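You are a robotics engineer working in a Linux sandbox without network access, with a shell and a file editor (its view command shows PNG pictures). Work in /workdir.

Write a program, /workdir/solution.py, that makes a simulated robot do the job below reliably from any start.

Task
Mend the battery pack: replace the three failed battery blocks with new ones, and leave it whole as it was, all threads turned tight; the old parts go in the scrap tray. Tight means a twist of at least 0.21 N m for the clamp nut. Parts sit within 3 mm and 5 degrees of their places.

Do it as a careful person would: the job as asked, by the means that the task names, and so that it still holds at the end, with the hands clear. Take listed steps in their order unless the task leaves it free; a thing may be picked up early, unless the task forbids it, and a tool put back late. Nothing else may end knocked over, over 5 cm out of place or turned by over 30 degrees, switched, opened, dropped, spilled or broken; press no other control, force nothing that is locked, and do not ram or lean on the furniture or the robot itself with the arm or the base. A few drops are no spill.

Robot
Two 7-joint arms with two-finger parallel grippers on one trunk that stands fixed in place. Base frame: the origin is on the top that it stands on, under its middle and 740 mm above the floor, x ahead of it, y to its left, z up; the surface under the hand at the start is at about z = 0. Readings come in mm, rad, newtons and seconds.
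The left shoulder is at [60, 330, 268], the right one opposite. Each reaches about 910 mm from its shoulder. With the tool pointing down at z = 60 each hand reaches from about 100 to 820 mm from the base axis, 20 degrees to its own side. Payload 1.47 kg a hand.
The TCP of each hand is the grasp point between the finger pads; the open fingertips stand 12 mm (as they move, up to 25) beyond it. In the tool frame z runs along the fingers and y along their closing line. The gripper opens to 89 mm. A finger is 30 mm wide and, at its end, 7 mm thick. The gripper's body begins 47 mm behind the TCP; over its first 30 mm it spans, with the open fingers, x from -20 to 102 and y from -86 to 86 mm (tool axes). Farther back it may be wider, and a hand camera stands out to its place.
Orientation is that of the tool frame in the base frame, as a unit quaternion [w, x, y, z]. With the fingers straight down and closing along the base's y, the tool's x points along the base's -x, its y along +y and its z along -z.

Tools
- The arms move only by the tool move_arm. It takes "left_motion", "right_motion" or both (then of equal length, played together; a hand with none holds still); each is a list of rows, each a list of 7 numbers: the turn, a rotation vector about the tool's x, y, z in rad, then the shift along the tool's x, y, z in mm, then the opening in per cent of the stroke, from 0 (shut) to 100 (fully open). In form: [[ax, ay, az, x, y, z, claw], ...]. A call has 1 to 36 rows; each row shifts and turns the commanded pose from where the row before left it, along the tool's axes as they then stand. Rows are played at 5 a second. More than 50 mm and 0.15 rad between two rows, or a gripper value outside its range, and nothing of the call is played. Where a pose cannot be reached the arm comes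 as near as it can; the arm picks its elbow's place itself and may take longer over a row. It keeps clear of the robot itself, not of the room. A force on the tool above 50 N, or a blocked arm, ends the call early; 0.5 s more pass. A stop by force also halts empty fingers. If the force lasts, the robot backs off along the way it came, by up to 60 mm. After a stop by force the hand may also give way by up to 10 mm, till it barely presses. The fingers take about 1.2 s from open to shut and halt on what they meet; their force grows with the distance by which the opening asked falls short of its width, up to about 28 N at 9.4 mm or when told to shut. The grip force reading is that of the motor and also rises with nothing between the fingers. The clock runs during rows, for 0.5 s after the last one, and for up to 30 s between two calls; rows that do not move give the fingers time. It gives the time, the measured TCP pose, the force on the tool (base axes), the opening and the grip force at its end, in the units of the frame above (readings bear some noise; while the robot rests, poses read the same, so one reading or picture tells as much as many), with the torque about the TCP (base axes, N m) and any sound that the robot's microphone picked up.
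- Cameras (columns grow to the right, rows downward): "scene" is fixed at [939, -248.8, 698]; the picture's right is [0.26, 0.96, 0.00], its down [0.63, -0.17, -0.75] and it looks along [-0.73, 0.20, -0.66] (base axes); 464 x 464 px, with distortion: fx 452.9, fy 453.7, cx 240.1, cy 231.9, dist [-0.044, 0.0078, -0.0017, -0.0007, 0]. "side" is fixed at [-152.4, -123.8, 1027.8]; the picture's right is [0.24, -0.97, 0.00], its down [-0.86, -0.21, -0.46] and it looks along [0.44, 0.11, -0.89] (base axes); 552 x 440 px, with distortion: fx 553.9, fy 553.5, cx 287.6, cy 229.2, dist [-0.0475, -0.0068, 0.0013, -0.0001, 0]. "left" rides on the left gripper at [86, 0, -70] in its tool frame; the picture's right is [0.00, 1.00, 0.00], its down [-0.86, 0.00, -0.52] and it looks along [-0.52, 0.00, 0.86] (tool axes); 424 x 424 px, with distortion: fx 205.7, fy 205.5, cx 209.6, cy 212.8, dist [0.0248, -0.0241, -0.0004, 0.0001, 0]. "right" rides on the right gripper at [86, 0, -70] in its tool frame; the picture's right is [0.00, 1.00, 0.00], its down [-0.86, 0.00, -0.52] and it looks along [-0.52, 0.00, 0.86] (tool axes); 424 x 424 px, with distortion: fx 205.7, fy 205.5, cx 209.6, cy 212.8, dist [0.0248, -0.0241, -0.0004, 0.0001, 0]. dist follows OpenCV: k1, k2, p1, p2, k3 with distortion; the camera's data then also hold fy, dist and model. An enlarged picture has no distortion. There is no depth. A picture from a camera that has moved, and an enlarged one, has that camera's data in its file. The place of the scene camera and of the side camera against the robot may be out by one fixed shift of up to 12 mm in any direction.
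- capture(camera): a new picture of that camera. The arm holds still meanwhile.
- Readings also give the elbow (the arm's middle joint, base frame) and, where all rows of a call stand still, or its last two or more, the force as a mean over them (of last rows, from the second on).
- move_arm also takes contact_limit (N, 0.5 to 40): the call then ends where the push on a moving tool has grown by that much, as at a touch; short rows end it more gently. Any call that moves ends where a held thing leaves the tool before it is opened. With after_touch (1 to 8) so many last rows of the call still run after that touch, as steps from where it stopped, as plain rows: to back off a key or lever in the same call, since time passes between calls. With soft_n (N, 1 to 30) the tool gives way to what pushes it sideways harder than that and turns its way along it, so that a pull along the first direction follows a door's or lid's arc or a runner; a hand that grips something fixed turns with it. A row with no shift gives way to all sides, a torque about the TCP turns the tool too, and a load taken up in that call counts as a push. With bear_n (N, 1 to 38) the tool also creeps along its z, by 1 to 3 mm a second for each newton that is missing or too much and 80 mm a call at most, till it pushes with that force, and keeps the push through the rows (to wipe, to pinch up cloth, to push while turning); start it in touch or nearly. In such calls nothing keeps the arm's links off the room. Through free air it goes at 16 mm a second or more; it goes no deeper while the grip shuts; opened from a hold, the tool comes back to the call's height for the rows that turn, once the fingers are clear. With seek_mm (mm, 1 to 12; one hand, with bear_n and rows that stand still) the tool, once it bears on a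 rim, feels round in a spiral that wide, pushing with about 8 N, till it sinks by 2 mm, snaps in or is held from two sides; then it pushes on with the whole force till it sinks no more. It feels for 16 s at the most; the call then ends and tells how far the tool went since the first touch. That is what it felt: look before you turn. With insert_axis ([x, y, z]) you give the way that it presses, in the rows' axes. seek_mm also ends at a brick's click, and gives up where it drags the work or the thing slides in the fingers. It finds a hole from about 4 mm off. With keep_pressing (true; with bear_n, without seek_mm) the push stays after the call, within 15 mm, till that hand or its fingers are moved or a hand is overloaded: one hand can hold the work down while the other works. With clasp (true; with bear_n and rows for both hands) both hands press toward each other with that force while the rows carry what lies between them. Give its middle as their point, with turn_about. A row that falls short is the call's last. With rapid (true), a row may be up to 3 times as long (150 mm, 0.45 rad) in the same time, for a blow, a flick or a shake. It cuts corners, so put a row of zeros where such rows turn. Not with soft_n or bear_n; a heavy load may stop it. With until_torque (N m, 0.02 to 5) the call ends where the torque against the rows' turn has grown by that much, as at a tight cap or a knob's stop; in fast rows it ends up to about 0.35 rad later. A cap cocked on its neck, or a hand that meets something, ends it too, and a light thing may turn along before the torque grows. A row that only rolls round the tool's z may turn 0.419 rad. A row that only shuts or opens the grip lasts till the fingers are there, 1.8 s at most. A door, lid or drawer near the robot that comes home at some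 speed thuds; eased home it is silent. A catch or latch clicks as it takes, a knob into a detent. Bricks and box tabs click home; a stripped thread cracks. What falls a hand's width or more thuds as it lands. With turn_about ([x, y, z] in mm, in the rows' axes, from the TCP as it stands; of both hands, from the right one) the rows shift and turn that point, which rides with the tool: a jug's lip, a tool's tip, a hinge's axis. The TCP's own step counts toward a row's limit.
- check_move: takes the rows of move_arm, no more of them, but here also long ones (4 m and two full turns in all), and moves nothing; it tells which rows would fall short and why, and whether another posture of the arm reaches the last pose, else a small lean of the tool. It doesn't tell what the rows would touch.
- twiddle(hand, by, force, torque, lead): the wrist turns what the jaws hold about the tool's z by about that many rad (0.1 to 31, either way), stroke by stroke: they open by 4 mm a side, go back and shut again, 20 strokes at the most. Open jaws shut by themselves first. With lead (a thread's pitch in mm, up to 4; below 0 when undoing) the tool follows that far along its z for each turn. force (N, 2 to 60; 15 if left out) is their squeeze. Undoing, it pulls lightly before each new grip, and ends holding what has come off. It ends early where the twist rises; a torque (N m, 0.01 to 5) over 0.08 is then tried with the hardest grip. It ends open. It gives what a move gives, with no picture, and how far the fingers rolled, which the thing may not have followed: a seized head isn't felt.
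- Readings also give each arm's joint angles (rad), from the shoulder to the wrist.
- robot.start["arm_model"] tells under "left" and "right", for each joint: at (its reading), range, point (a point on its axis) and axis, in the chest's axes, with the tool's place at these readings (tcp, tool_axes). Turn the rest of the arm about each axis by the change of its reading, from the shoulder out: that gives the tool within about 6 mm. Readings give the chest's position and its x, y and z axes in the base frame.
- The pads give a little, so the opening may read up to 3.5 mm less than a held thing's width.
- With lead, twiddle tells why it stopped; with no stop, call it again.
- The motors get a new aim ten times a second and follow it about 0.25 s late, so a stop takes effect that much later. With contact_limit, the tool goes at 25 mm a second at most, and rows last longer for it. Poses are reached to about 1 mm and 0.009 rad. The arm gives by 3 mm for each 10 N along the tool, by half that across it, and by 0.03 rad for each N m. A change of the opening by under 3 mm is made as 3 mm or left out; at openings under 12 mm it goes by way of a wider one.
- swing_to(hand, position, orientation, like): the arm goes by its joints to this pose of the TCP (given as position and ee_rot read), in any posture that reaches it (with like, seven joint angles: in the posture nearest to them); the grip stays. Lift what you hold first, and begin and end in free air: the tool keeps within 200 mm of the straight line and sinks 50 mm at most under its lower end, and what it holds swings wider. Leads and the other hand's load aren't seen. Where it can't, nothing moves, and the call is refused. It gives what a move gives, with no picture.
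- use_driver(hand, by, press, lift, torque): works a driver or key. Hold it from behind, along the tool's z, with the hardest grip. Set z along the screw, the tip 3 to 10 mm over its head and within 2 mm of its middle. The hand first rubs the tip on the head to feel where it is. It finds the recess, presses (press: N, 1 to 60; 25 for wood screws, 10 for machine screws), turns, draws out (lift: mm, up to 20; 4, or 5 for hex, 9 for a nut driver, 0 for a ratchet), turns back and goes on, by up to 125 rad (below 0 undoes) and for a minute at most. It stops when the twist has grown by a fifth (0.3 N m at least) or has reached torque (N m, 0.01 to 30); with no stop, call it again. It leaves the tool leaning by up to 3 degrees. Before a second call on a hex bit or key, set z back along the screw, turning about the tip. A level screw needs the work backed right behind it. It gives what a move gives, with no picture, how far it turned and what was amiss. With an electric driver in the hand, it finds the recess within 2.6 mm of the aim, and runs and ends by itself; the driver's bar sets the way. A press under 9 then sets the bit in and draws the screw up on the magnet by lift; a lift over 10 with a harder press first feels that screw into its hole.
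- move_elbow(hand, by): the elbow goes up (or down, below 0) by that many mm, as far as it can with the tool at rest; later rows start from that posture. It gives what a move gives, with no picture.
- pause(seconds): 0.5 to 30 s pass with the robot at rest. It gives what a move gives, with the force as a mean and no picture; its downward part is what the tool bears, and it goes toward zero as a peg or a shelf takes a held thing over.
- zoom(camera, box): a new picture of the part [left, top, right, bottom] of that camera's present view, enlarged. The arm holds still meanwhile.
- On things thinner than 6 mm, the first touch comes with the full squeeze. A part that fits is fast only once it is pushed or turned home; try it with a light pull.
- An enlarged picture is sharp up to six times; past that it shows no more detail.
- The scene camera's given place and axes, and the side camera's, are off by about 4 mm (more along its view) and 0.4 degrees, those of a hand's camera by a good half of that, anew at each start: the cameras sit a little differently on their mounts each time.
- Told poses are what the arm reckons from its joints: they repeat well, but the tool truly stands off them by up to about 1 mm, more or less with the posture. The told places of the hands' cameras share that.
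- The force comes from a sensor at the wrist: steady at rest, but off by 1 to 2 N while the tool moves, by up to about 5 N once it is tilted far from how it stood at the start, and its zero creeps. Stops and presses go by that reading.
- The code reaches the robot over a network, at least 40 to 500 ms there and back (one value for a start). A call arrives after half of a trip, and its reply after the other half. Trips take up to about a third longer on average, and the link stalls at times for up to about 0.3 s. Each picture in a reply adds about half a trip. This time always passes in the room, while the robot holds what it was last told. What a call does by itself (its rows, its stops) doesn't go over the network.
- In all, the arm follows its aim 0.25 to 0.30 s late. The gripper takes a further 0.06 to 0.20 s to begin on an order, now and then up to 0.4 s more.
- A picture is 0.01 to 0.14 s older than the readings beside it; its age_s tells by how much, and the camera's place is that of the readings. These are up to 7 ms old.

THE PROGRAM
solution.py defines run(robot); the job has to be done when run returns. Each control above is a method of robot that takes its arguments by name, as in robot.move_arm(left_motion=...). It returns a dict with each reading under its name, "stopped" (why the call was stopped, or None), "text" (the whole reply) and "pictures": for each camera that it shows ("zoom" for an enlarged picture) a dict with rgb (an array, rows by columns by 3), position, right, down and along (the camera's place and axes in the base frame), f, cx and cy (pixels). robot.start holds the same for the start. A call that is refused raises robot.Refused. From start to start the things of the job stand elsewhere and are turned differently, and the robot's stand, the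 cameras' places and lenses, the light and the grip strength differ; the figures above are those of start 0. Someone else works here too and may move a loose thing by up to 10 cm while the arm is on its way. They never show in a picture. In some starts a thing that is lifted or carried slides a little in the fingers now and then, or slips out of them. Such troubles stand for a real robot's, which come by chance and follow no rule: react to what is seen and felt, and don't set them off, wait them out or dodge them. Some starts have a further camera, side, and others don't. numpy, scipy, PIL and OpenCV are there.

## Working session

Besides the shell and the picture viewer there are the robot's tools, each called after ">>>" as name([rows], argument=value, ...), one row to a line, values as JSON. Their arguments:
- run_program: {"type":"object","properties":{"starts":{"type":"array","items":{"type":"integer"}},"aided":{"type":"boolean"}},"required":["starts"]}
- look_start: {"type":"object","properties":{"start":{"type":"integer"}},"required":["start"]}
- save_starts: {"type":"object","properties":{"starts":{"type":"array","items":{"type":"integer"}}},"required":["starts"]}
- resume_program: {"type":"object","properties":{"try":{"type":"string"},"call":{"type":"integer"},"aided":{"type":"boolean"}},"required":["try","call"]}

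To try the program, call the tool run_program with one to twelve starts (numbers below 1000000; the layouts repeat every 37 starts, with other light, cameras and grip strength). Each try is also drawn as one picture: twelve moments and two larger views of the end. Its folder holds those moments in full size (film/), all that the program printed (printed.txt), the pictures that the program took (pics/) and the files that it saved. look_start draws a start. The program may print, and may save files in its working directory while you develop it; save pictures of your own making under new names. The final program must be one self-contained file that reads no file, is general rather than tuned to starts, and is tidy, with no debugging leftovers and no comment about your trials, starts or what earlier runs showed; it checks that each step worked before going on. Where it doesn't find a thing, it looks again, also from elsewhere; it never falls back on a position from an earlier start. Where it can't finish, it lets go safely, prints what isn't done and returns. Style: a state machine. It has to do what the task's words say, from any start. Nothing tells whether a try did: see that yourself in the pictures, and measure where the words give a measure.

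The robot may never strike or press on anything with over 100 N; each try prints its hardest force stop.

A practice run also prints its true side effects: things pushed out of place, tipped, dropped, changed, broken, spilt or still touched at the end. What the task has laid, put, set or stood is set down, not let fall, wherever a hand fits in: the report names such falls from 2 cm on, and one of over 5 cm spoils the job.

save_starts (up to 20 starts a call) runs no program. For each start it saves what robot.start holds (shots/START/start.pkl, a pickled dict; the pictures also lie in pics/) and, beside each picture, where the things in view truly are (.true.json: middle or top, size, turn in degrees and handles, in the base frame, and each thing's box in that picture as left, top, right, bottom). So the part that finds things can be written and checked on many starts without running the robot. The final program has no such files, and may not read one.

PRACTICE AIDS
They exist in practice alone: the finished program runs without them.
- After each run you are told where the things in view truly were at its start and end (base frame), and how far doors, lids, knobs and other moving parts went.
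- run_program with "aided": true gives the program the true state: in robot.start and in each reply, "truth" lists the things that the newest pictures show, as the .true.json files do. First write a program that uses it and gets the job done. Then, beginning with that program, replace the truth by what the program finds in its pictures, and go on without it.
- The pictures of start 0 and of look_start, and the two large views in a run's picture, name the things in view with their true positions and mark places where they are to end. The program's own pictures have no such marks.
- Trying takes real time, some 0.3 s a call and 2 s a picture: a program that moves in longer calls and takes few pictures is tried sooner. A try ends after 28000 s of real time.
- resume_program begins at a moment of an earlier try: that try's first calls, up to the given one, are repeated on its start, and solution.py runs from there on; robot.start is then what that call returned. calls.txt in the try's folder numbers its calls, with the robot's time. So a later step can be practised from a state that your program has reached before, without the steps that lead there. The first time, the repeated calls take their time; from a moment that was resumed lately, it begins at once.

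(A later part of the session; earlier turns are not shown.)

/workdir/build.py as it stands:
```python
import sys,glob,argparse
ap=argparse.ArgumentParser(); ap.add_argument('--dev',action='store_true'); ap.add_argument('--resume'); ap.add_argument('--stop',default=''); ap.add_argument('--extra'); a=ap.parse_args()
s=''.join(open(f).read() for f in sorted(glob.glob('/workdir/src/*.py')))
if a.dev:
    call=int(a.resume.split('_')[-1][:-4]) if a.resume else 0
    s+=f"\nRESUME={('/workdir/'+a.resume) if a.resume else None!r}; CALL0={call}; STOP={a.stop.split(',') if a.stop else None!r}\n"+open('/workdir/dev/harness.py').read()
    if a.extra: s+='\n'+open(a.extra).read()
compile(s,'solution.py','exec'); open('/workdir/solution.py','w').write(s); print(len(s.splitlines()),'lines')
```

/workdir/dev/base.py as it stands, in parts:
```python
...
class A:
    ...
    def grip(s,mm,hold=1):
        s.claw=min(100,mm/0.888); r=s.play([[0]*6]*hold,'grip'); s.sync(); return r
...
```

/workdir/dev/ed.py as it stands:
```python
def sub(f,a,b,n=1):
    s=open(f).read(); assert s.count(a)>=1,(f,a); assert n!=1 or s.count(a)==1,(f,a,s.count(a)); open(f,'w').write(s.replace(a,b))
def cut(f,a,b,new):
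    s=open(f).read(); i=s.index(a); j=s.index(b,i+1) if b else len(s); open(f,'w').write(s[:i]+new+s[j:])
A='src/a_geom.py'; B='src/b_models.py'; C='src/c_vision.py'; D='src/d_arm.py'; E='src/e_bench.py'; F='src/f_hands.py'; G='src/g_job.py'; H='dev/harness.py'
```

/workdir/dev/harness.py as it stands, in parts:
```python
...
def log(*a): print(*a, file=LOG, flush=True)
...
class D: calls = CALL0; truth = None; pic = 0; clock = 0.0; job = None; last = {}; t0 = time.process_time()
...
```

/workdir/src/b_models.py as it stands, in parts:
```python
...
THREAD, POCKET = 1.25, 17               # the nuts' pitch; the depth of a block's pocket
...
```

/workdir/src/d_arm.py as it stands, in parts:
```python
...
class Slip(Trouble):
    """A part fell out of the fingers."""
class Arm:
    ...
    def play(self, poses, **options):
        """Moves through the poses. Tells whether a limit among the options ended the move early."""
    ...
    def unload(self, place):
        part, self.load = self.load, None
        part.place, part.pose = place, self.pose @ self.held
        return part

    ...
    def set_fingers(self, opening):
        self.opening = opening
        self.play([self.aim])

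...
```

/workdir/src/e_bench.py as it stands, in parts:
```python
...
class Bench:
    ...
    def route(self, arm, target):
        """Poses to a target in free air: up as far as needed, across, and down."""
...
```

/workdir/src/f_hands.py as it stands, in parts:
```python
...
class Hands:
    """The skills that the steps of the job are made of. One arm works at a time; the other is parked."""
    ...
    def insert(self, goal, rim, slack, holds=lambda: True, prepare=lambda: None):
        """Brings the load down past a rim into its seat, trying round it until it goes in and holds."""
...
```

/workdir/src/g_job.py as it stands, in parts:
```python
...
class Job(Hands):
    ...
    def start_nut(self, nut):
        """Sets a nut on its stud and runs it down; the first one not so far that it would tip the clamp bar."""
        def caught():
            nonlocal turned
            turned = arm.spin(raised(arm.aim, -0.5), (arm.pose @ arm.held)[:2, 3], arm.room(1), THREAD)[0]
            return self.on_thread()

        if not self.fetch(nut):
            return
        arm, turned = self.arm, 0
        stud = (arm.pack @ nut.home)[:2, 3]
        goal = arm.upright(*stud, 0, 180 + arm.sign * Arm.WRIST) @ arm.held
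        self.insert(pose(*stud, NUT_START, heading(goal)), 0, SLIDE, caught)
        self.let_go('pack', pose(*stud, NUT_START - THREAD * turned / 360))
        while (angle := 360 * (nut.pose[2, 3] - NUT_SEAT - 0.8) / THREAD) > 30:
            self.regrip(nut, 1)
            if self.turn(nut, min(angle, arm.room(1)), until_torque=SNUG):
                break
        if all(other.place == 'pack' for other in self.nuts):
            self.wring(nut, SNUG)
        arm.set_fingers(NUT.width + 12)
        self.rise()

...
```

>>> run_program(starts=[5,12], aided=true)

```text
start 5: the program ran to its end; ended at 1261 s after 693 calls; force stops 0; side effects: none; picture: runs/025_start5/film.png
truly, at the start (base frame, mm): battery block middle [438.0, 322.0, 33.0], turned -31.0 degrees; battery block middle [315.0, 103.0, 39.0], turned -90.0 degrees; battery block middle [344.0, 234.0, 33.0], turned 85.0 degrees; battery block middle [315.0, 19.0, 39.0], turned -90.0 degrees; battery block middle [315.0, -23.0, 39.0], turned -90.0 degrees; battery block middle [76.0, 107.0, 33.0], turned -121.0 degrees; clamp bar middle [315.0, 40.0, 80.0], turned -90.0 degrees; red bus bar middle [353.0, 40.0, 84.0], turned -90.0 degrees; black bus bar middle [277.0, 40.0, 84.0], turned -90.0 degrees; clamp nut middle [315.0, 180.0, 91.0], turned -90.0 degrees; clamp nut middle [315.0, -100.0, 91.0], turned -90.0 degrees; failed battery block middle [315.0, 145.0, 39.0], turned -90.0 degrees; failed battery block middle [315.0, 61.0, 39.0], turned -90.0 degrees; failed battery block middle [315.0, -65.0, 39.0], turned -90.0 degrees; scrap tray top [295.0, -290.0, 4.0], turned -90.0 degrees; leaflet middle [587.0, -61.0, 133.0], turned -92.0 degrees
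truly, at the end (base frame, mm): battery block middle [316.0, -66.0, 39.0], turned -90.0 degrees; battery block middle [315.0, 103.0, 39.0], turned -90.0 degrees; battery block middle [315.0, 60.0, 39.0], turned -90.0 degrees; battery block middle [315.0, 19.0, 39.0], turned -90.0 degrees; battery block middle [315.0, -23.0, 39.0], turned -90.0 degrees; battery block middle [315.0, 144.0, 39.0], turned -90.0 degrees; clamp bar middle [314.0, 41.0, 80.0], turned -90.0 degrees; red bus bar middle [353.0, 40.0, 84.0], turned -90.0 degrees; black bus bar middle [277.0, 40.0, 84.0], turned -90.0 degrees; clamp nut middle [315.0, 180.0, 91.0], turned 74.0 degrees; clamp nut middle [315.0, -100.0, 91.0], turned -145.0 degrees; failed battery block middle [352.0, -360.0, 37.0], turned -90.0 degrees; failed battery block middle [241.0, -221.0, 37.0], turned -90.0 degrees; failed battery block middle [386.0, -257.0, 37.0], turned -180.0 degrees; scrap tray top [295.0, -290.0, 4.0], turned -90.0 degrees; scrap tray middle [295.0, -290.0, 20.0], turned -90.0 degrees
START_NUT: the clamp nut slipped out of the fingers
The pack is mended.
clock 1261 calls 693

start 12: the program ran to its end; ended at 990 s after 576 calls; force stops 0; side effects: none; picture: runs/025_start12/film.png
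truly, at the start (base frame, mm): battery block middle [195.0, 310.0, 33.0], turned -27.0 degrees; battery block middle [315.0, 103.0, 39.0], turned -90.0 degrees; battery block middle [86.0, 124.0, 33.0], turned -156.0 degrees; battery block middle [315.0, 19.0, 39.0], turned -90.0 degrees; battery block middle [315.0, -23.0, 39.0], turned -90.0 degrees; battery block middle [380.0, 272.0, 33.0], turned -78.0 degrees; clamp bar middle [315.0, 40.0, 80.0], turned -90.0 degrees; red bus bar middle [353.0, 40.0, 84.0], turned -90.0 degrees; black bus bar middle [277.0, 40.0, 84.0], turned -90.0 degrees; clamp nut middle [315.0, 180.0, 91.0], turned -90.0 degrees; clamp nut middle [315.0, -100.0, 91.0], turned -90.0 degrees; failed battery block middle [315.0, 145.0, 39.0], turned -90.0 degrees; failed battery block middle [315.0, 61.0, 39.0], turned -90.0 degrees; failed battery block middle [315.0, -65.0, 39.0], turned -90.0 degrees; scrap tray top [295.0, -290.0, 4.0], turned -90.0 degrees; scrap tray middle [295.0, -290.0, 20.0], turned -90.0 degrees
truly, at the end (base frame, mm): battery block middle [315.0, 61.0, 39.0], turned -90.0 degrees; battery block middle [315.0, 103.0, 39.0], turned -90.0 degrees; battery block middle [315.0, -64.0, 39.0], turned -90.0 degrees; battery block middle [315.0, 19.0, 39.0], turned -90.0 degrees; battery block middle [315.0, -23.0, 39.0], turned -90.0 degrees; battery block middle [315.0, 146.0, 39.0], turned -90.0 degrees; clamp bar middle [314.0, 41.0, 80.0], turned -90.0 degrees; red bus bar middle [353.0, 40.0, 84.0], turned -90.0 degrees; black bus bar middle [277.0, 40.0, 84.0], turned -90.0 degrees; clamp nut middle [315.0, 180.0, 91.0], turned -169.0 degrees; clamp nut middle [315.0, -100.0, 91.0], turned -125.0 degrees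; failed battery block middle [351.0, -359.0, 37.0], turned -91.0 degrees; failed battery block middle [240.0, -219.0, 37.0], turned -90.0 degrees; failed battery block middle [387.0, -257.0, 37.0], turned -180.0 degrees; scrap tray top [295.0, -290.0, 4.0], turned -90.0 degrees; scrap tray middle [295.0, -290.0, 20.0], turned -90.0 degrees
The pack is mended.
clock 990 calls 576
```

```bash
cd /workdir; cat > dev/sum.sh <<'E'
#!/bin/bash
# compact digest of a run's log
for r in "$@"; do echo "#### $r"; awk '
/^===/{printf "\n%s %s %s [%s t%s]", $2, $3=="call"?"":$3, ($4=="call"||$3=="call")?"":$4, $(NF-2), $NF; next}
/TROUBLE|Traceback|Error|REFUSED/{printf "\n   %s", substr($0,1,150); next}
/GAUGE/ && !/d\[.*mount.*xx/{for(i=1;i<=NF;i++) if($i~/^q0|^q1/) q=$i; if(match($0,/at\[.*\]/)) printf " %s %s", q, substr($0,RSTART,RLENGTH); next}
/SETTLE|PROBE/{s=$0; gsub(/ +/," ",s); printf " %s", substr(s,1,110); next}
/_LOAD/{s=$0; gsub(/[\[\]]/," ",s); split(s,a," +"); printf " z%s", a[5]; next}
/GRIP/ && !/cost0 /{s=$0; gsub(/ +/," ",s); printf " {%s}", s; next}
/insert\/advance/{printf " I"; next}
/drag\//{printf " DRAG"; next}
/heard/{match($0,/heard: [a-z]+/); printf " <%s>", substr($0,RSTART+7,RLENGTH-7)}
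/wring\/turn|turn\/spin n1 /{for(i=1;i<=NF;i++) if($i~/^T-?0/) printf " %d", 100*substr($i,2)}
/ check /{printf " chk"}
END{print ""}' runs/$r/log.txt; done
E
chmod +x dev/sum.sh; dev/sum.sh 025_start5 025_start12
```

```text
#### 025_start5

survey pack  [0 t0]
calibrate left arm [4 t6] q0.74 at[316.04  43.02  82.    -0.06] q0.94 at[315.51  39.45  82.    -0.07]
calibrate right arm [23 t50] q0.78 at[312.09  41.97  82.    -0.12] q0.95 at[315.38  39.96  82.     0.08]
read_blocks pack  [42 t91]
make_room pack  [44 t94]
undo_nut clamp nut [44 t94]
put_aside clamp nut [86 t181]
undo_nut clamp nut [92 t193]
put_aside clamp nut [139 t294]
lift_bar clamp bar [146 t306]
put_aside clamp bar [156 t325]
lift_bar red bus [162 t336] <pop>
put_aside red bus [172 t356]
lift_bar black bus [179 t368] <pop>
put_aside black bus [187 t379]
scrap_block failed block [193 t391]
scrap_block failed block [208 t425]
scrap_block failed block [221 t447]
fit_block new block [234 t474] z-0.1 I
fit_block new block [249 t502] z-0.15 I z0.81 I z-0.55 I
fit_block new block [271 t545] z0.04 I
fit_bar red bus [287 t588] z-0.5 I <snap>
fit_bar black bus [308 t629] z-0.8 I <snap>
fit_bar clamp bar [327 t665] z1. I  PROBE -0.6
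start_nut clamp nut [351 t711] I I I
start_nut clamp nut [406 t838]
   !!! TROUBLE start_nut the clamp nut slipped out of the fingers
recover   [417 t857]
search clamp nut [418 t858]  SETTLE clamp nut astray [488.46 183.4 30.35 118.32] tilt 179 err[ 1.63 -0.63 0.35] dyaw0.0 tilt180
start_nut clamp nut [442 t889] { GRIP left clamp nut astray cost33 width18.0 open38.0 steps1 tool[488.88 202.46 42.49 -91.68] lean35 wind285}
put_aside clamp nut [451 t907]
search clamp nut [457 t921]  SETTLE clamp nut astray [457.54 443.9 13.99 116.61] tilt 91 err[ 1.62 -0.36 -0.34] dyaw0.0 tilt90
start_nut clamp nut [481 t952] { GRIP left clamp nut astray cost28 width27.2 open47.2 steps0 tool[435.79 468.45 36.69 -57.83] lean38 wind282}
put_aside clamp nut [490 t969]
search clamp nut [495 t982]  SETTLE clamp nut table [450.99 455.21 0. -61.47] tilt 1 err[ 1.07 -0.12 -0.24] dyaw0.0 tilt0
start_nut clamp nut [519 t1012] I 2 2 2 -3 2 -1 -2 3 -4 2 -3 -2 1 1 -2 -3 -2 -3 2 2 2 2 2 3 4 4 -3 -2 -4 -2 -2 8 22
tighten_nut clamp nut [600 t1143] 4 4 3 4 2 3 4 3 1 3 4 4 3 1 4 5 3 2 -2 2 3 3 2 2 3 3 0 6 -3 5 7 6 5 0 10 0 -4 13 9 5 16 9 17 -1 16 17 19 18 17 17 20 21 24 26 22 23 28 32 23 24 36 40
tighten_nut clamp nut [677 t1235] 33 28 22 22 38
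#### 025_start12

survey pack  [0 t0]
calibrate left arm [4 t3] q0.84 at[314.33  39.62  82.     0.2 ] q0.93 at[315.14  40.27  82.     0.03]
calibrate right arm [23 t44] q0.74 at[313.22  39.47  82.    -0.15] q0.94 at[314.35  40.27  82.     0.03]
read_blocks pack  [42 t80]
make_room pack  [44 t83]
undo_nut clamp nut [44 t83]
put_aside clamp nut [89 t172]
undo_nut clamp nut [95 t184]
put_aside clamp nut [142 t281]
lift_bar clamp bar [148 t294]
put_aside clamp bar [157 t313]
lift_bar red bus [163 t323] <pop>
put_aside red bus [172 t341]
lift_bar black bus [179 t353] <pop>
put_aside black bus [187 t367]
scrap_block failed block [193 t380]
scrap_block failed block [209 t412]
scrap_block failed block [222 t433]
fit_block new block [235 t458] z-0.45 I
fit_block new block [250 t488] chk chk chk chk { GRIP left new block table cost17 width25.2 open45.2 steps0 tool[ 196.35 319.88 64.07 -117.58] lean15 wind247}
put_aside new block [263 t510]
search new block [268 t519]  SETTLE new block table [315.5 443.75 0. 44.91] tilt 1 err[ 0.98 0.12 -0.06] dyaw-0.1 tilt0
fit_block new block [292 t547] z-1.11 I
fit_block new block [307 t572] z-0.61 I
fit_bar red bus [321 t593] z-1. I <snap>
fit_bar black bus [339 t623] z-0.7 I <snap>
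fit_bar clamp bar [359 t656] z1.4 I  PROBE -0.4
start_nut clamp nut [381 t697] I
start_nut clamp nut [422 t778] I -1 -1 5 4 4 5 2 -1 3 -2 -1 0 -1 -1 1 4 1 4 -1 2 -1 -1 5 5 4 4 6 0 6 10 18
tighten_nut clamp nut [502 t903] -1 0 -2 0 0 0 0 -1 2 2 2 1 0 1 3 2 3 3 5 5 5 3 8 18 19 20 18 22 22 19 28 31 32 27 33 34 24 22 18 19 26 30 31 34 38
tighten_nut clamp nut [560 t963] 24 28 24 27 40
```

```bash
cd /workdir; python - <<'E'
import sys; sys.path.insert(0,'dev')
from ed import *
sub(G,'NUT_SEAT - 0.8) / THREAD','NUT_SEAT - 0.3) / THREAD')
E
cat > dev/drop.py <<'E'
# dev only: lets go of the load at random on the way, to practise the recoveries
DROP_P, DROP_MAX = 0.45, 9
_travel = Hands.travel
def travel(s, target):
    arm = s.arm
    if not hasattr(D, 'rng'): D.rng = np.random.default_rng(int(abs(D.robot.start['left_position'][0]) * 10) + CALL0); D.drops = 0
    if arm.load is not None and arm.grip.cost == 0 and D.drops < DROP_MAX and np.linalg.norm((arm.aim - target)[:2, 3]) > 60 and D.rng.random() < DROP_P:
        D.drops += 1
        path = s.bench.route(arm, target); k = int(D.rng.integers(max(len(path) - 1, 1)))
        if k > 30: arm.play(path[:k - 3]); path = path[k - 3:]; k = 3
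        path = (path + [path[-1]] * 4)[:k + 4]
        rows = arm.rows(path)
        for r in rows[max(k - 1, 0):]: r[6] = 60
        arm.readings = arm.robot.move_arm(**{arm.side + '_motion': rows}); arm.aim, arm.landings = arm.pose, 0
        part = arm.unload('astray'); part.lost = part.fell = True
        arm.set_fingers(0)
        raise Slip(f'INJECTED drop of the {part.name} at {path[k][:3, 3]}')
    return _travel(s, target)
Hands.travel = travel
E
python build.py --dev --extra dev/drop.py
```

```text
1923 lines
```

>>> run_program(starts=[47,39], aided=true)

```text
start 47: the program ran to its end; ended at 504 s after 395 calls; force stops 2, the hardest at 50 N; side effects: bp clamp is still touched; picture: runs/026_start47/film.png
truly, at the start (base frame, mm): battery block middle [133.0, 215.0, 33.0], turned 156.0 degrees; battery block middle [365.0, 3.0, 39.0], turned -90.0 degrees; battery block middle [206.0, -62.0, 33.0], turned 153.0 degrees; battery block middle [365.0, -81.0, 39.0], turned -90.0 degrees; battery block middle [365.0, -123.0, 39.0], turned -90.0 degrees; battery block middle [360.0, 253.0, 33.0], turned -24.0 degrees; clamp bar middle [365.0, -60.0, 80.0], turned -90.0 degrees; red bus bar middle [403.0, -60.0, 84.0], turned -90.0 degrees; black bus bar middle [327.0, -60.0, 84.0], turned -90.0 degrees; clamp nut middle [365.0, 80.0, 91.0], turned -90.0 degrees; clamp nut middle [365.0, -200.0, 91.0], turned -90.0 degrees; failed battery block middle [365.0, 45.0, 39.0], turned -90.0 degrees; failed battery block middle [365.0, -39.0, 39.0], turned -90.0 degrees; failed battery block middle [365.0, -165.0, 39.0], turned -90.0 degrees; scrap tray top [345.0, -390.0, 4.0], turned -90.0 degrees; leaflet middle [538.0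, 32.0, 133.0], turned -89.0 degrees
truly, at the end (base frame, mm): battery block middle [133.0, 215.0, 33.0], turned 156.0 degrees; battery block middle [365.0, 2.0, 39.0], turned -90.0 degrees; battery block middle [206.0, -62.0, 33.0], turned 153.0 degrees; battery block middle [366.0, -82.0, 39.0], turned -90.0 degrees; battery block middle [366.0, -124.0, 39.0], turned -90.0 degrees; battery block middle [360.0, 253.0, 33.0], turned -24.0 degrees; clamp bar middle [243.0, -623.0, 206.0], turned -18.0 degrees; red bus bar middle [404.0, -61.0, 86.0], turned -90.0 degrees; black bus bar middle [328.0, -61.0, 84.0], turned -90.0 degrees; clamp nut middle [103.0, -131.0, 15.0], turned 7.0 degrees; clamp nut middle [559.0, -353.0, 15.0], turned 83.0 degrees; failed battery block middle [365.0, 44.0, 39.0], turned -90.0 degrees; failed battery block middle [366.0, -40.0, 39.0], turned -90.0 degrees; failed battery block middle [366.0, -166.0, 39.0], turned -90.0 degrees; scrap tray top [345.0, -390.0, 4.0], turned -90.0 degrees; scrap tray middle [345.0, -390.0, 20.0], turned -90.0 degrees
PUT_ASIDE: INJECTED drop of the clamp bar at [280.59   8.3  162.88]
PUT_ASIDE: the right arm did not get there
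PUT_ASIDE: the right arm did not get there
PUT_ASIDE: the right arm did not get there
PUT_ASIDE: the right arm did not get there
PUT_ASIDE: the right arm did not get there
PUT_ASIDE: the right arm did not get there
PUT_ASIDE: the right arm did not get there
PUT_ASIDE: the right arm did not get there
PUT_ASIDE: the right arm did not get there
PUT_ASIDE: the right arm did not get there
PUT_ASIDE: the right arm did not get there
PUT_ASIDE: the right arm did not get there
PUT_ASIDE: the right arm did not get there
PUT_ASIDE: the right arm did not get there
PUT_ASIDE: the right arm did not get there
PUT_ASIDE: the right arm did not get there
PUT_ASIDE: the right arm did not get there
PUT_ASIDE: the right arm did not get there
PUT_ASIDE: the right arm did not get there
PUT_ASIDE: the right arm did not get there
PUT_ASIDE: the right arm did not get there
PUT_ASIDE: the right arm did not get there
PUT_ASIDE: the right arm did not get there
PUT_ASIDE: the right arm did not get there
PUT_ASIDE: the right arm did not get there
FINISH: the right arm did not get there
FINISH: the right arm did not get there
Not done: lift bar (red bus bar), lift bar (black bus bar), scrap block (failed block), scrap block (failed block), scrap block (failed block), fit block (new block), fit block (new block), fit block (new block), fit bar (clamp bar), start nut (clamp nut), start nut (clamp nut), tighten nut (clamp nut), tighten nut (clamp nut)
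clock 504 calls 395

start 39: the program ran to its end; ended at 547 s after 312 calls; force stops 0; side effects: none; picture: runs/026_start39/film.png
truly, at the start (base frame, mm): battery block middle [480.0, 45.0, 33.0], turned -38.0 degrees; battery block middle [365.0, 3.0, 39.0], turned -90.0 degrees; battery block middle [430.0, 154.0, 33.0], turned -120.0 degrees; battery block middle [365.0, -81.0, 39.0], turned -90.0 degrees; battery block middle [365.0, -123.0, 39.0], turned -90.0 degrees; battery block middle [238.0, 227.0, 33.0], turned -69.0 degrees; clamp bar middle [365.0, -60.0, 80.0], turned -90.0 degrees; red bus bar middle [403.0, -60.0, 84.0], turned -90.0 degrees; black bus bar middle [327.0, -60.0, 84.0], turned -90.0 degrees; clamp nut middle [365.0, 80.0, 91.0], turned -90.0 degrees; clamp nut middle [365.0, -200.0, 91.0], turned -90.0 degrees; failed battery block middle [365.0, 45.0, 39.0], turned -90.0 degrees; failed battery block middle [365.0, -39.0, 39.0], turned -90.0 degrees; failed battery block middle [365.0, -165.0, 39.0], turned -90.0 degrees; scrap tray top [345.0, -390.0, 4.0], turned -90.0 degrees; scrap tray middle [345.0, -390.0, 20.0], turned -90.0 degrees
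truly, at the end (base frame, mm): battery block middle [480.0, 45.0, 33.0], turned -38.0 degrees; battery block middle [365.0, 3.0, 39.0], turned -90.0 degrees; battery block middle [430.0, 154.0, 33.0], turned -120.0 degrees; battery block middle [365.0, -81.0, 39.0], turned -90.0 degrees; battery block middle [365.0, -123.0, 39.0], turned -90.0 degrees; battery block middle [238.0, 227.0, 33.0], turned -69.0 degrees; clamp bar middle [244.0, -45.0, 12.0], turned 90.0 degrees; red bus bar middle [155.0, 11.0, 12.0], turned -90.0 degrees; black bus bar middle [327.0, -60.0, 84.0], turned -90.0 degrees; clamp nut middle [305.0, 154.0, 15.0], turned 55.0 degrees; clamp nut middle [385.0, -580.0, 15.0], turned -74.0 degrees; failed battery block middle [365.0, 45.0, 39.0], turned -90.0 degrees; failed battery block middle [365.0, -39.0, 39.0], turned -90.0 degrees; failed battery block middle [365.0, -165.0, 39.0], turned -90.0 degrees; scrap tray top [345.0, -391.0, 4.0], turned -90.0 degrees; battery cradle middle [365.0, -60.0, 43.0], turned -90.0 degrees
PUT_ASIDE: INJECTED drop of the clamp nut at [ 497.85 -302.04  151.46]
LIFT_BAR: the left arm did not get there
CALIBRATE: the left arm did not get there
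CALIBRATE: the left arm did not get there
CALIBRATE: the left arm did not get there
CALIBRATE: the left arm did not get there
CALIBRATE: the left arm did not get there
CALIBRATE: the left arm did not get there
CALIBRATE: the left arm did not get there
CALIBRATE: the left arm did not get there
CALIBRATE: the left arm did not get there
CALIBRATE: the left arm did not get there
CALIBRATE: the left arm did not get there
CALIBRATE: the left arm did not get there
CALIBRATE: the left arm did not get there
CALIBRATE: the left arm did not get there
CALIBRATE: the left arm did not get there
CALIBRATE: the left arm did not get there
CALIBRATE: the left arm did not get there
CALIBRATE: the left arm did not get there
CALIBRATE: the left arm did not get there
CALIBRATE: the left arm did not get there
CALIBRATE: the left arm did not get there
CALIBRATE: the left arm did not get there
CALIBRATE: the left arm did not get there
CALIBRATE: the left arm did not get there
FINISH: the left arm did not get there
Not done: calibrate (left arm), calibrate (right arm), lift bar (black bus bar), scrap block (failed block), scrap block (failed block), scrap block (failed block), fit block (new block), fit block (new block), fit block (new block), fit bar (red bus bar), fit bar (clamp bar), start nut (clamp nut), start nut (clamp nut), tighten nut (clamp nut), tighten nut (clamp nut)
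clock 547 calls 312
```

```bash
cd /workdir && wc -l src/*.py && cat src/a_geom.py src/b_models.py
```

```text
  108 src/a_geom.py
  218 src/b_models.py
  295 src/c_vision.py
  224 src/d_arm.py
  178 src/e_bench.py
  333 src/f_hands.py
  416 src/g_job.py
 1772 total
"""Mends the battery pack: nuts, clamp bar and bus bars off, failed blocks out, new ones in, all back on."""
from collections import namedtuple
from enum import Enum, auto
from functools import cache, cached_property
from heapq import heapify, heappop, heappush
from itertools import islice, product

import cv2
import numpy as np
from scipy.ndimage import distance_transform_edt, minimum_filter1d
from scipy.spatial.transform import Rotation


# ---------------------------------------------------------------- geometry (mm, degrees, 4 x 4 poses)

def pose(x=0.0, y=0.0, z=0.0, yaw=0.0, pitch=0.0, roll=0.0):
    T = np.eye(4)
    T[:3, :3] = Rotation.from_euler('ZYX', [yaw, pitch, roll], degrees=True).as_matrix()
    T[:3, 3] = x, y, z
    return T


def twist(v):
    """The pose made of a shift and a rotation vector, or an array of such poses."""
    v = np.asarray(v, float)
    T = np.tile(np.eye(4), (*v.shape[:-1], 1, 1))
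    T[..., :3, :3] = Rotation.from_rotvec(v[..., 3:].reshape(-1, 3), degrees=True).as_matrix().reshape(*T.shape[:-2], 3, 3)
    T[..., :3, 3] = v[..., :3]
    return T


def untwist(T):
    return np.r_[T[:3, 3], Rotation.from_matrix(T[:3, :3]).as_rotvec(degrees=True)]


def apply(T, points):
    return np.asarray(points, float) @ T[:3, :3].T + T[:3, 3]


def wrap(angle, period=360.0):
    return (angle + period / 2) % period - period / 2


def ramp(value, low, high):
    return np.clip((value - low) / (high - low), 0, 1)


def heading(T):
    """Yaw of a thing or of the tool, read from its y axis, which stays level when it pitches."""
    return np.degrees(np.arctan2(-T[0, 1], T[1, 1]))


def tilt(T):
    """How far a thing leans from upright."""
    return np.degrees(np.arccos(np.clip(T[..., 2, 2], -1, 1)))


def raised(T, dz):
    return pose(z=dz) @ T


def levelled(T, z):
    return pose(T[0, 3], T[1, 3], z, heading(T))


def box(x, y, z):
    """Corners of a box, from a pair of limits for each axis."""
    return np.unique([[a, b, c] for a in x for b in y for c in z], axis=0).astype(float)


def patch(x, y, z, length, width):
    return box((x - length / 2, x + length / 2), (y - width / 2, y + width / 2), (z, z))


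def ring(x, y, z, radius):
    a = np.linspace(0, 2 * np.pi, 24, endpoint=False)
    return np.c_[x + radius * np.cos(a), y + radius * np.sin(a), np.full(len(a), z)]


def outline(x, y, z, step=8.0):
    """Points round a level rectangle."""
    xs, ys = (np.linspace(*limits, int(abs(limits[1] - limits[0]) / step) + 2) for limits in (x, y))
    return np.array([[a, b, z] for a in xs for b in y] + [[a, b, z] for a in x for b in ys], float)


def grid(centre, half, step, z):
    axes = [c + np.arange(-round(h / step), round(h / step) + 1) * step for c, h in zip(centre, half)]
    return np.stack([*np.meshgrid(*axes, indexing='ij'), np.full([len(a) for a in axes], float(z))], -1)


def outside(beyond):
    """Distance from a box, below 0 inside, for points that lie so far beyond its faces along each axis."""
    return np.linalg.norm(np.maximum(beyond, 0), axis=-1) + np.minimum(beyond.max(-1), 0)


inv = np.linalg.inv
DOWN = pose(pitch=180)


def within_lean(tool):
    """Whether the tool points down steeply enough for the arm; it can lean farther with its camera on top."""
    return tool[2, 2] < -0.54 and tool[2, 0] > -0.62


def backed(tool, distance):
    """The tool's pose after backing off as straight up as the plane of its pads allows."""
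    way = np.array([0, 0, 1]) - tool[2, 1] * tool[:3, 1]
    return pose(*distance * way / np.linalg.norm(way)) @ tool


# ---------------------------------------------------------------- the gripper

def fingertip(opening):
    """How far the fingertips stand beyond the TCP."""
    return 25 - 13 * (max(opening - 20, 0) / 69) ** 2


def gripper_solids(opening):
    """What the hand's camera sees of the gripper, as convex solids in the tool frame."""
    half, tip = opening / 2, fingertip(opening)
    solids = [box((-22, 22), (-60, 60), (-66, -52))]
    for side in (-1, 1):
        solids.append(np.r_[box((-16, 16), (side * (half - 0.3), side * (half + 8)), (tip + 1, tip + 1)),
                            box((-16, 16), (side * (half - 0.3), side * (half + 16)), (tip - 45, tip - 8))])
        solids.append(np.r_[box((-19, 19), (side * half, side * (half + 26)), (tip - 55, tip - 38)),
                            box((-19, 19), (side * 10, side * (55 + 0.4 * half)), (-60, -55))])
    return solids


def gripper_points(opening):
    """Points on the hull of the gripper and wrist, in the tool frame."""
    half, tip, wide = opening / 2, fingertip(opening), 50 + 0.41 * opening
    points = [outline((-22, 22), (-wide, wide), z) for z in (-47, -62)]
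    points += [outline((22, 104), (-45, 45), -47), outline((-45, 110), (-50, 50), -90, 20)]
    points += [ring(0, 0, z, radius) for z, radius in ((-140, 55), (-200, 55), (-270, 70))]
    for side, z in product((-1, 1), np.linspace(tip, -38, 8)):
        thick = np.interp(-z, (-tip, 9 - tip, 35 - tip, 30), (7, 14.5, 16, 42))
        points.append(outline((-15, 15), (side * half, side * (half + thick)), z))
    return np.vstack(points)


# ---------------------------------------------------------------- the parts

SLOTS = (-105, -63, -21, 21, 63, 105)   # along the pack
STUD, RAIL = 140, 38                    # studs and pins along the pack; bus bars across it
FLOOR, BLOCK_TOP, BAR_SEAT, PIN_TOP, TRAY_FLOOR = 6, 68, 72, 82, 4
NUT_SEAT, NUT_START, STUD_TOP = 76, 83, 86
THREAD, POCKET = 1.25, 17               # the nuts' pitch; the depth of a block's pocket
MATERIALS = ('table', 'plain', 'red', 'orange', 'yellow', 'green', 'any')

# The tool's pose in a part's frame, the width between the fingers, a cost that is 0 for the part's usual grip,
# and the ways to put the part down with it, as (steps left until it stands, pose), the best first.
Grip = namedtuple('Grip', 'pose width cost rests')


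def slab(material, x, y, z, rounded=False):
    """A solid from a pair of limits, or a half width, for each axis; a rounded one is an upright cylinder."""
    low, high = np.transpose([sorted(limits) if np.ndim(limits) else (-limits, limits) for limits in (x, y, z)])
    return np.r_[(low + high) / 2, (high - low) / 2, rounded, MATERIALS.index(material)]


def rod(material, x, y, z, radius):
    return slab(material, (x - radius, x + radius), (y - radius, y + radius), z, True)


class Model:
    """The shape and look of a kind of part. Its frame stands on its foot, with x along it toward the red end or side.

    solids: its body, from slab and rod. marks: convex outlines or single edges to fit, each with its channel.
    pattern: rectangles (material, x, y, length, width, weight) as seen from above at the height face.
    period: the turn after which it looks the same. hold: the TCP's height and the width at its usual grip.
    rests: the ways to put it down, as (steps left until it stands, roll, pitch).
    """

    def __init__(self, solids, marks, pattern, face, period, hold=(0, 0), rests=()):
        self.solids, self.marks, self.pattern, self.face, self.period = np.array(solids), marks, pattern, face, period
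        self.height, self.width = hold
        self.turns = range(0, 360, 30 if period < 90 else 180)
        self.half = (abs(self.solids[:, :3]) + self.solids[:, 3:6]).max(0) * (1, 1, 0.5)
        self.centre = np.array([0, 0, self.half[2]])
        self.corners = self.centre + self.half * box((-1, 1), (-1, 1), (-1, 1))
        self.rests = [(steps, pose(pitch=pitch) @ pose(**{'yaw' if period < 90 else 'roll': roll}))
                      for steps, roll, pitch in rests]

    def gap(self, points):
        """How far points in its frame lie outside its body."""
        offset = abs(points[..., None, :] - self.solids[:, :3])
        radial = np.hypot(offset[..., :1], offset[..., 1:2]) * (1, 0, 0) + offset * (0, 0, 1)
        return outside(np.where(self.solids[:, 6:7] > 0, radial, offset) - self.solids[:, 3:6]).min(-1)

    def cast(self, origin, rays):
        """How far along the rays its body is first met, all solids taken as boxes, and the material there."""
        rays = np.float32(rays + 1e-7)[..., None, :]
        middle, reach = np.float32(self.solids[:, :3] - origin) / rays, np.float32(self.solids[:, 3:6]) / abs(rays)
        near, far = (middle - reach).max(-1), (middle + reach).min(-1)
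        near[(near > far) | (near < 0)] = np.inf
        return near.min(-1), self.solids[near.argmin(-1), 7]

    @cached_property
    def skin(self):
        """Points spread evenly over its surface in no order, as rows of place, normal times area, and material."""
        step, rows = np.sqrt((self.solids[:, 3:6].prod(1, keepdims=True) / self.solids[:, 3:6]).sum() / 700), []
        for solid, axis, side in product(self.solids, range(3), (-1, 1)):
            cells = [np.linspace(-1, 1, 2 * int(2 * half / step) + 3)[1::2] for half in solid[3:6]]
            cells[axis] = [side]
            unit = np.array(list(product(*cells)), float)
            normal = np.tile(side * np.eye(3)[axis], (len(unit), 1))
            area = 4 * solid[3:6].prod() / solid[3 + axis] / len(unit) * (np.pi / 4 if solid[6] else 1)
            if solid[6]:
                unit[:, :2] *= (abs(unit[:, :2]).max(1) / np.hypot(unit[:, 0], unit[:, 1] + 1e-9))[:, None]
                normal = normal if axis == 2 else unit * (1, 1, 0)
            points = solid[:3] + unit * solid[3:6]
            rows.append(np.c_[points, area * normal, np.full(len(unit), solid[7])][self.gap(points + 0.05 * normal) > 0])
        return np.random.default_rng(0).permutation(np.vstack(rows))

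    def stance(self, attitude):
        """Its pose when it lies in an attitude with its middle over the origin."""
        x, y, _ = apply(attitude, self.centre)
        return pose(-x, -y, -apply(attitude, self.skin[:, :3])[:, 2].min()) @ attitude

    @cached_property
    def usual_grips(self):
        return [Grip(pose(z=self.height, yaw=turn) @ DOWN, self.width, 0, [(0, np.eye(4))]) for turn in self.turns]

    @cached_property
    def other_grips(self):
        """All grips at which both pads meet enough of it, and with which it can be put down again."""
        closings = [pose(yaw=turn) for turn in self.turns] + [pose(roll=90), pose(roll=-90)]
        rests = [(steps, self.stance(attitude)) for steps, attitude in self.rests]
        areas, grips = np.linalg.norm(self.skin[:, 3:6], axis=1), []
        for closing, quarter, angle in product(closings, range(0, 360, 90), (0, 15, 35, 55, 75)):
            frame = pose(*self.centre) @ closing @ pose(pitch=quarter + angle)
            x, y, z = apply(inv(frame), self.skin[:, :3]).T
            for shift, depth in product((0, -6, 6, -12, 12, -24, 24, -60, 60, -110, 110), (9, 15, 21, 27)):
                edge = np.minimum(15 - abs(x - shift), z[abs(x - shift) < 15].min(initial=999) + depth - z)
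                if not (edge > 1).any():
                    continue
                low, high = y[edge > -2].min(), y[edge > -2].max()
                pads = [(edge > 1) & (abs(y - side) < 1.3) for side in (low, high)]
                area = min(areas[pad].sum() for pad in pads)
                if area > 40 and high - low < 70:
                    tip, lever = z[edge > 0].min() + depth, np.hypot(x[pads[0]].mean(), z[pads[0]].mean())
                    tool = frame @ pose(shift, (low + high) / 2, tip - fingertip(high - low))
                    hand = gripper_points(round(high - low) + 6)
                    fitting = [(steps, T) for steps, T in rests
                               if within_lean(T @ tool) and apply(T @ tool, hand)[:, 2].min() > (-9 if steps % 1 else 1)]
                    grips.append(Grip(tool, high - low, 10 + 4 * (25 + lever) / np.sqrt(area), fitting))
        return [grip for grip in grips if grip.rests]


def placed(marks, T):
    return [(channel, apply(T, points)) for channel, points in marks]


def joined(things):
    """One model of things, given as (model, pose), that stand square to each other."""
    solids = [np.c_[apply(T, model.solids[:, :3]), model.solids[:, 3:6] @ abs(T[:3, :3]).T, model.solids[:, 6:]]
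              for model, T in things]
    return Model(np.vstack(solids), [mark for model, T in things for mark in placed(model.marks, T)], (), 0, 360)


def block_model(label):
    solids = [slab('plain', 48, 12.5, (0, 62)), slab(label, 48.1, 12.6, (32, 56)), slab(label, 27, 11, (62, 62.2)),
              slab('red', (28, 48.1), 12.6, (56, 61)), slab('red', (29, 47), 11, (62, 62.2)),
              *(rod('plain', x, 0, (62, 66), 4) for x in (-RAIL, RAIL))]
    marks = [(label, patch(0, 0, 62.2, 54, 22)), ('red', patch(RAIL, 0, 62.2, 18, 22)),
             *(('white', ring(x, 0, 66, 3.8)) for x in (-RAIL, RAIL))]
    pattern = [(label, 0, 0, 54, 20, 0.4), ('red', RAIL, 0, 18, 20, 0.6), ('red', RAIL, 0, 44, 46, -0.45),
               ('plain', -RAIL, 0, 18, 20, 0.2)]
    rests = [(0, 0, 0), (1, 0, 90), (1, 0, -90), (2, 90, 0), (2, -90, 0)]
    return Model(solids, marks, pattern, 62, 360, (61.5, 25), rests)


# A bar that is let go while it leans falls on to its foot, or from its back on to its side.
BAR_RESTS = [(steps, side * roll, 0) for steps, roll in ((0, 0), (0.5, 40), (1, 90), (1.5, 140)) for side in (-1, 1)]


def bus_bar_model(colour):
    material, strokes = ('red', [(10, 2.4), (2.4, 10)]) if colour == 'red' else ('plain', [(10, 2.4)])
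    solids = [slab(material, 149, 8, (0.2, 12)), slab(material, 30, 7, (12, 24)), slab('orange', 128, 5, (0, 0.2))]
    marks = [('white', patch(x, 0, 12.4, *stroke)) for x in (-85, 85) for stroke in strokes]
    marks += [(colour, box((-149, 149), (-8, 8), (0, 12))), *(('hole', ring(x, 0, 12, 3.5)) for x in (-STUD, STUD))]
    return Model(solids, marks, (), 12, 180, (28.5, 16), BAR_RESTS)


def pack_model():
    solids = [slab('plain', 60, 155, (0, FLOOR)), *(slab('plain', (56 * k, 60 * k), 155, (0, 24)) for k in (-1, 1))]
    solids += [slab('plain', 53, (y + 14 * k, y + 17 * k), (0, 22)) for y in SLOTS for k in (-1, 1)]
    marks = []
    for y in (-STUD, STUD):
        solids += [rod('plain', 0, y, (0, BLOCK_TOP), 5.5), rod('plain', 0, y, (0, STUD_TOP), 4)]
        for x, material in ((-RAIL, 'plain'), (RAIL, 'red')):
            solids += [slab(material, (x - 8, x + 8), (y - 7.5, y + 7.5), (0, BAR_SEAT)),
                       rod('yellow', x, y, (0, PIN_TOP), 2.5)]
            marks += [('brass', ring(x, y, PIN_TOP, 2))]
    pattern = [('red', RAIL, 0, 14, 298, 0.45), ('plain', -RAIL, 0, 14, 298, 0.15), ('yellow', 0, 0, 16, 306, 0.5),
               ('red', 0, 0, 14, 298, -0.3), ('yellow', 0, 0, 100, 360, -0.3)]
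    return Model(solids, marks, pattern, 86, 360)


PACK = pack_model()
NEW_BLOCK, FAILED_BLOCK = block_model('green'), block_model('orange')
RED_BAR, BLACK_BAR = bus_bar_model('red'), bus_bar_model('black')
CLAMP_BAR = Model([slab('yellow', 153, 10, (0, 8)), slab('yellow', 95, 6, (8, 24))],
                  [('yellow', box((-153, 153), (-10, 10), (0.3, 7.7))),
                   *(('yellow', np.array([[152.7 * k, 8 * k, 7.6], [152.7 * k, -8 * k, 7.6]])) for k in (-1, 1))],
                  (), 10, 180, (35, 12), BAR_RESTS)
NUT = Model([rod('yellow', 0, 0, (16, 30), 13.6), rod('yellow', 0, 0, (0, 16), 9)], [('brass', ring(0, 0, 30, 13.2))],
            (), 30, 1, (38, 27.5), [(0, 0, 0), *((1, roll, 90) for roll in range(0, 360, 30)), (2, 0, 180)])
TRAY = Model([slab('red', 116, 96, (0, TRAY_FLOOR)), *(slab('red', (116 * k, 120 * k), 100, (0, 40)) for k in (-1, 1)),
              *(slab('red', 120, (96 * k, 100 * k), (0, 40)) for k in (-1, 1))],
             [('red', box((-120, 120), (-100, 100), (0, 40)))],
             [('red', 0, 0, 240, 200, 2.6), ('red', 0, 0, 300, 260, -2.6)], 30, 180)
COLUMN = Model([rod('any', 0, 0, (0, 500), 62)], (), (), 0, 1)     # the robot's post, and each of its shoulders
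LEAFLET = Model([slab('any', 95, 225, (0, 375))], (), (), 0, 360)

RED_SEAT, BLACK_SEAT, CLAMP_SEAT = pose(RAIL, 0, BAR_SEAT, 90), pose(-RAIL, 0, BAR_SEAT, 90), pose(0, 0, BLOCK_TOP, 90)


def gauge_model(red_on, black_on):
    """The pack by its finest marks: the signs on the bus bars that are on it, and the pins of those that are off."""
    marks, pins = [], [('brass', ring(x, 0, PIN_TOP - BAR_SEAT, 2)) for x in (-STUD, STUD)]
    for bar, seat, on in ((RED_BAR, RED_SEAT, red_on), (BLACK_BAR, BLACK_SEAT, black_on)):
        marks += placed([mark for mark in bar.marks if mark[0] == 'white'] if on else pins, seat)
    return Model(PACK.solids, marks, (), 0, 360)
```

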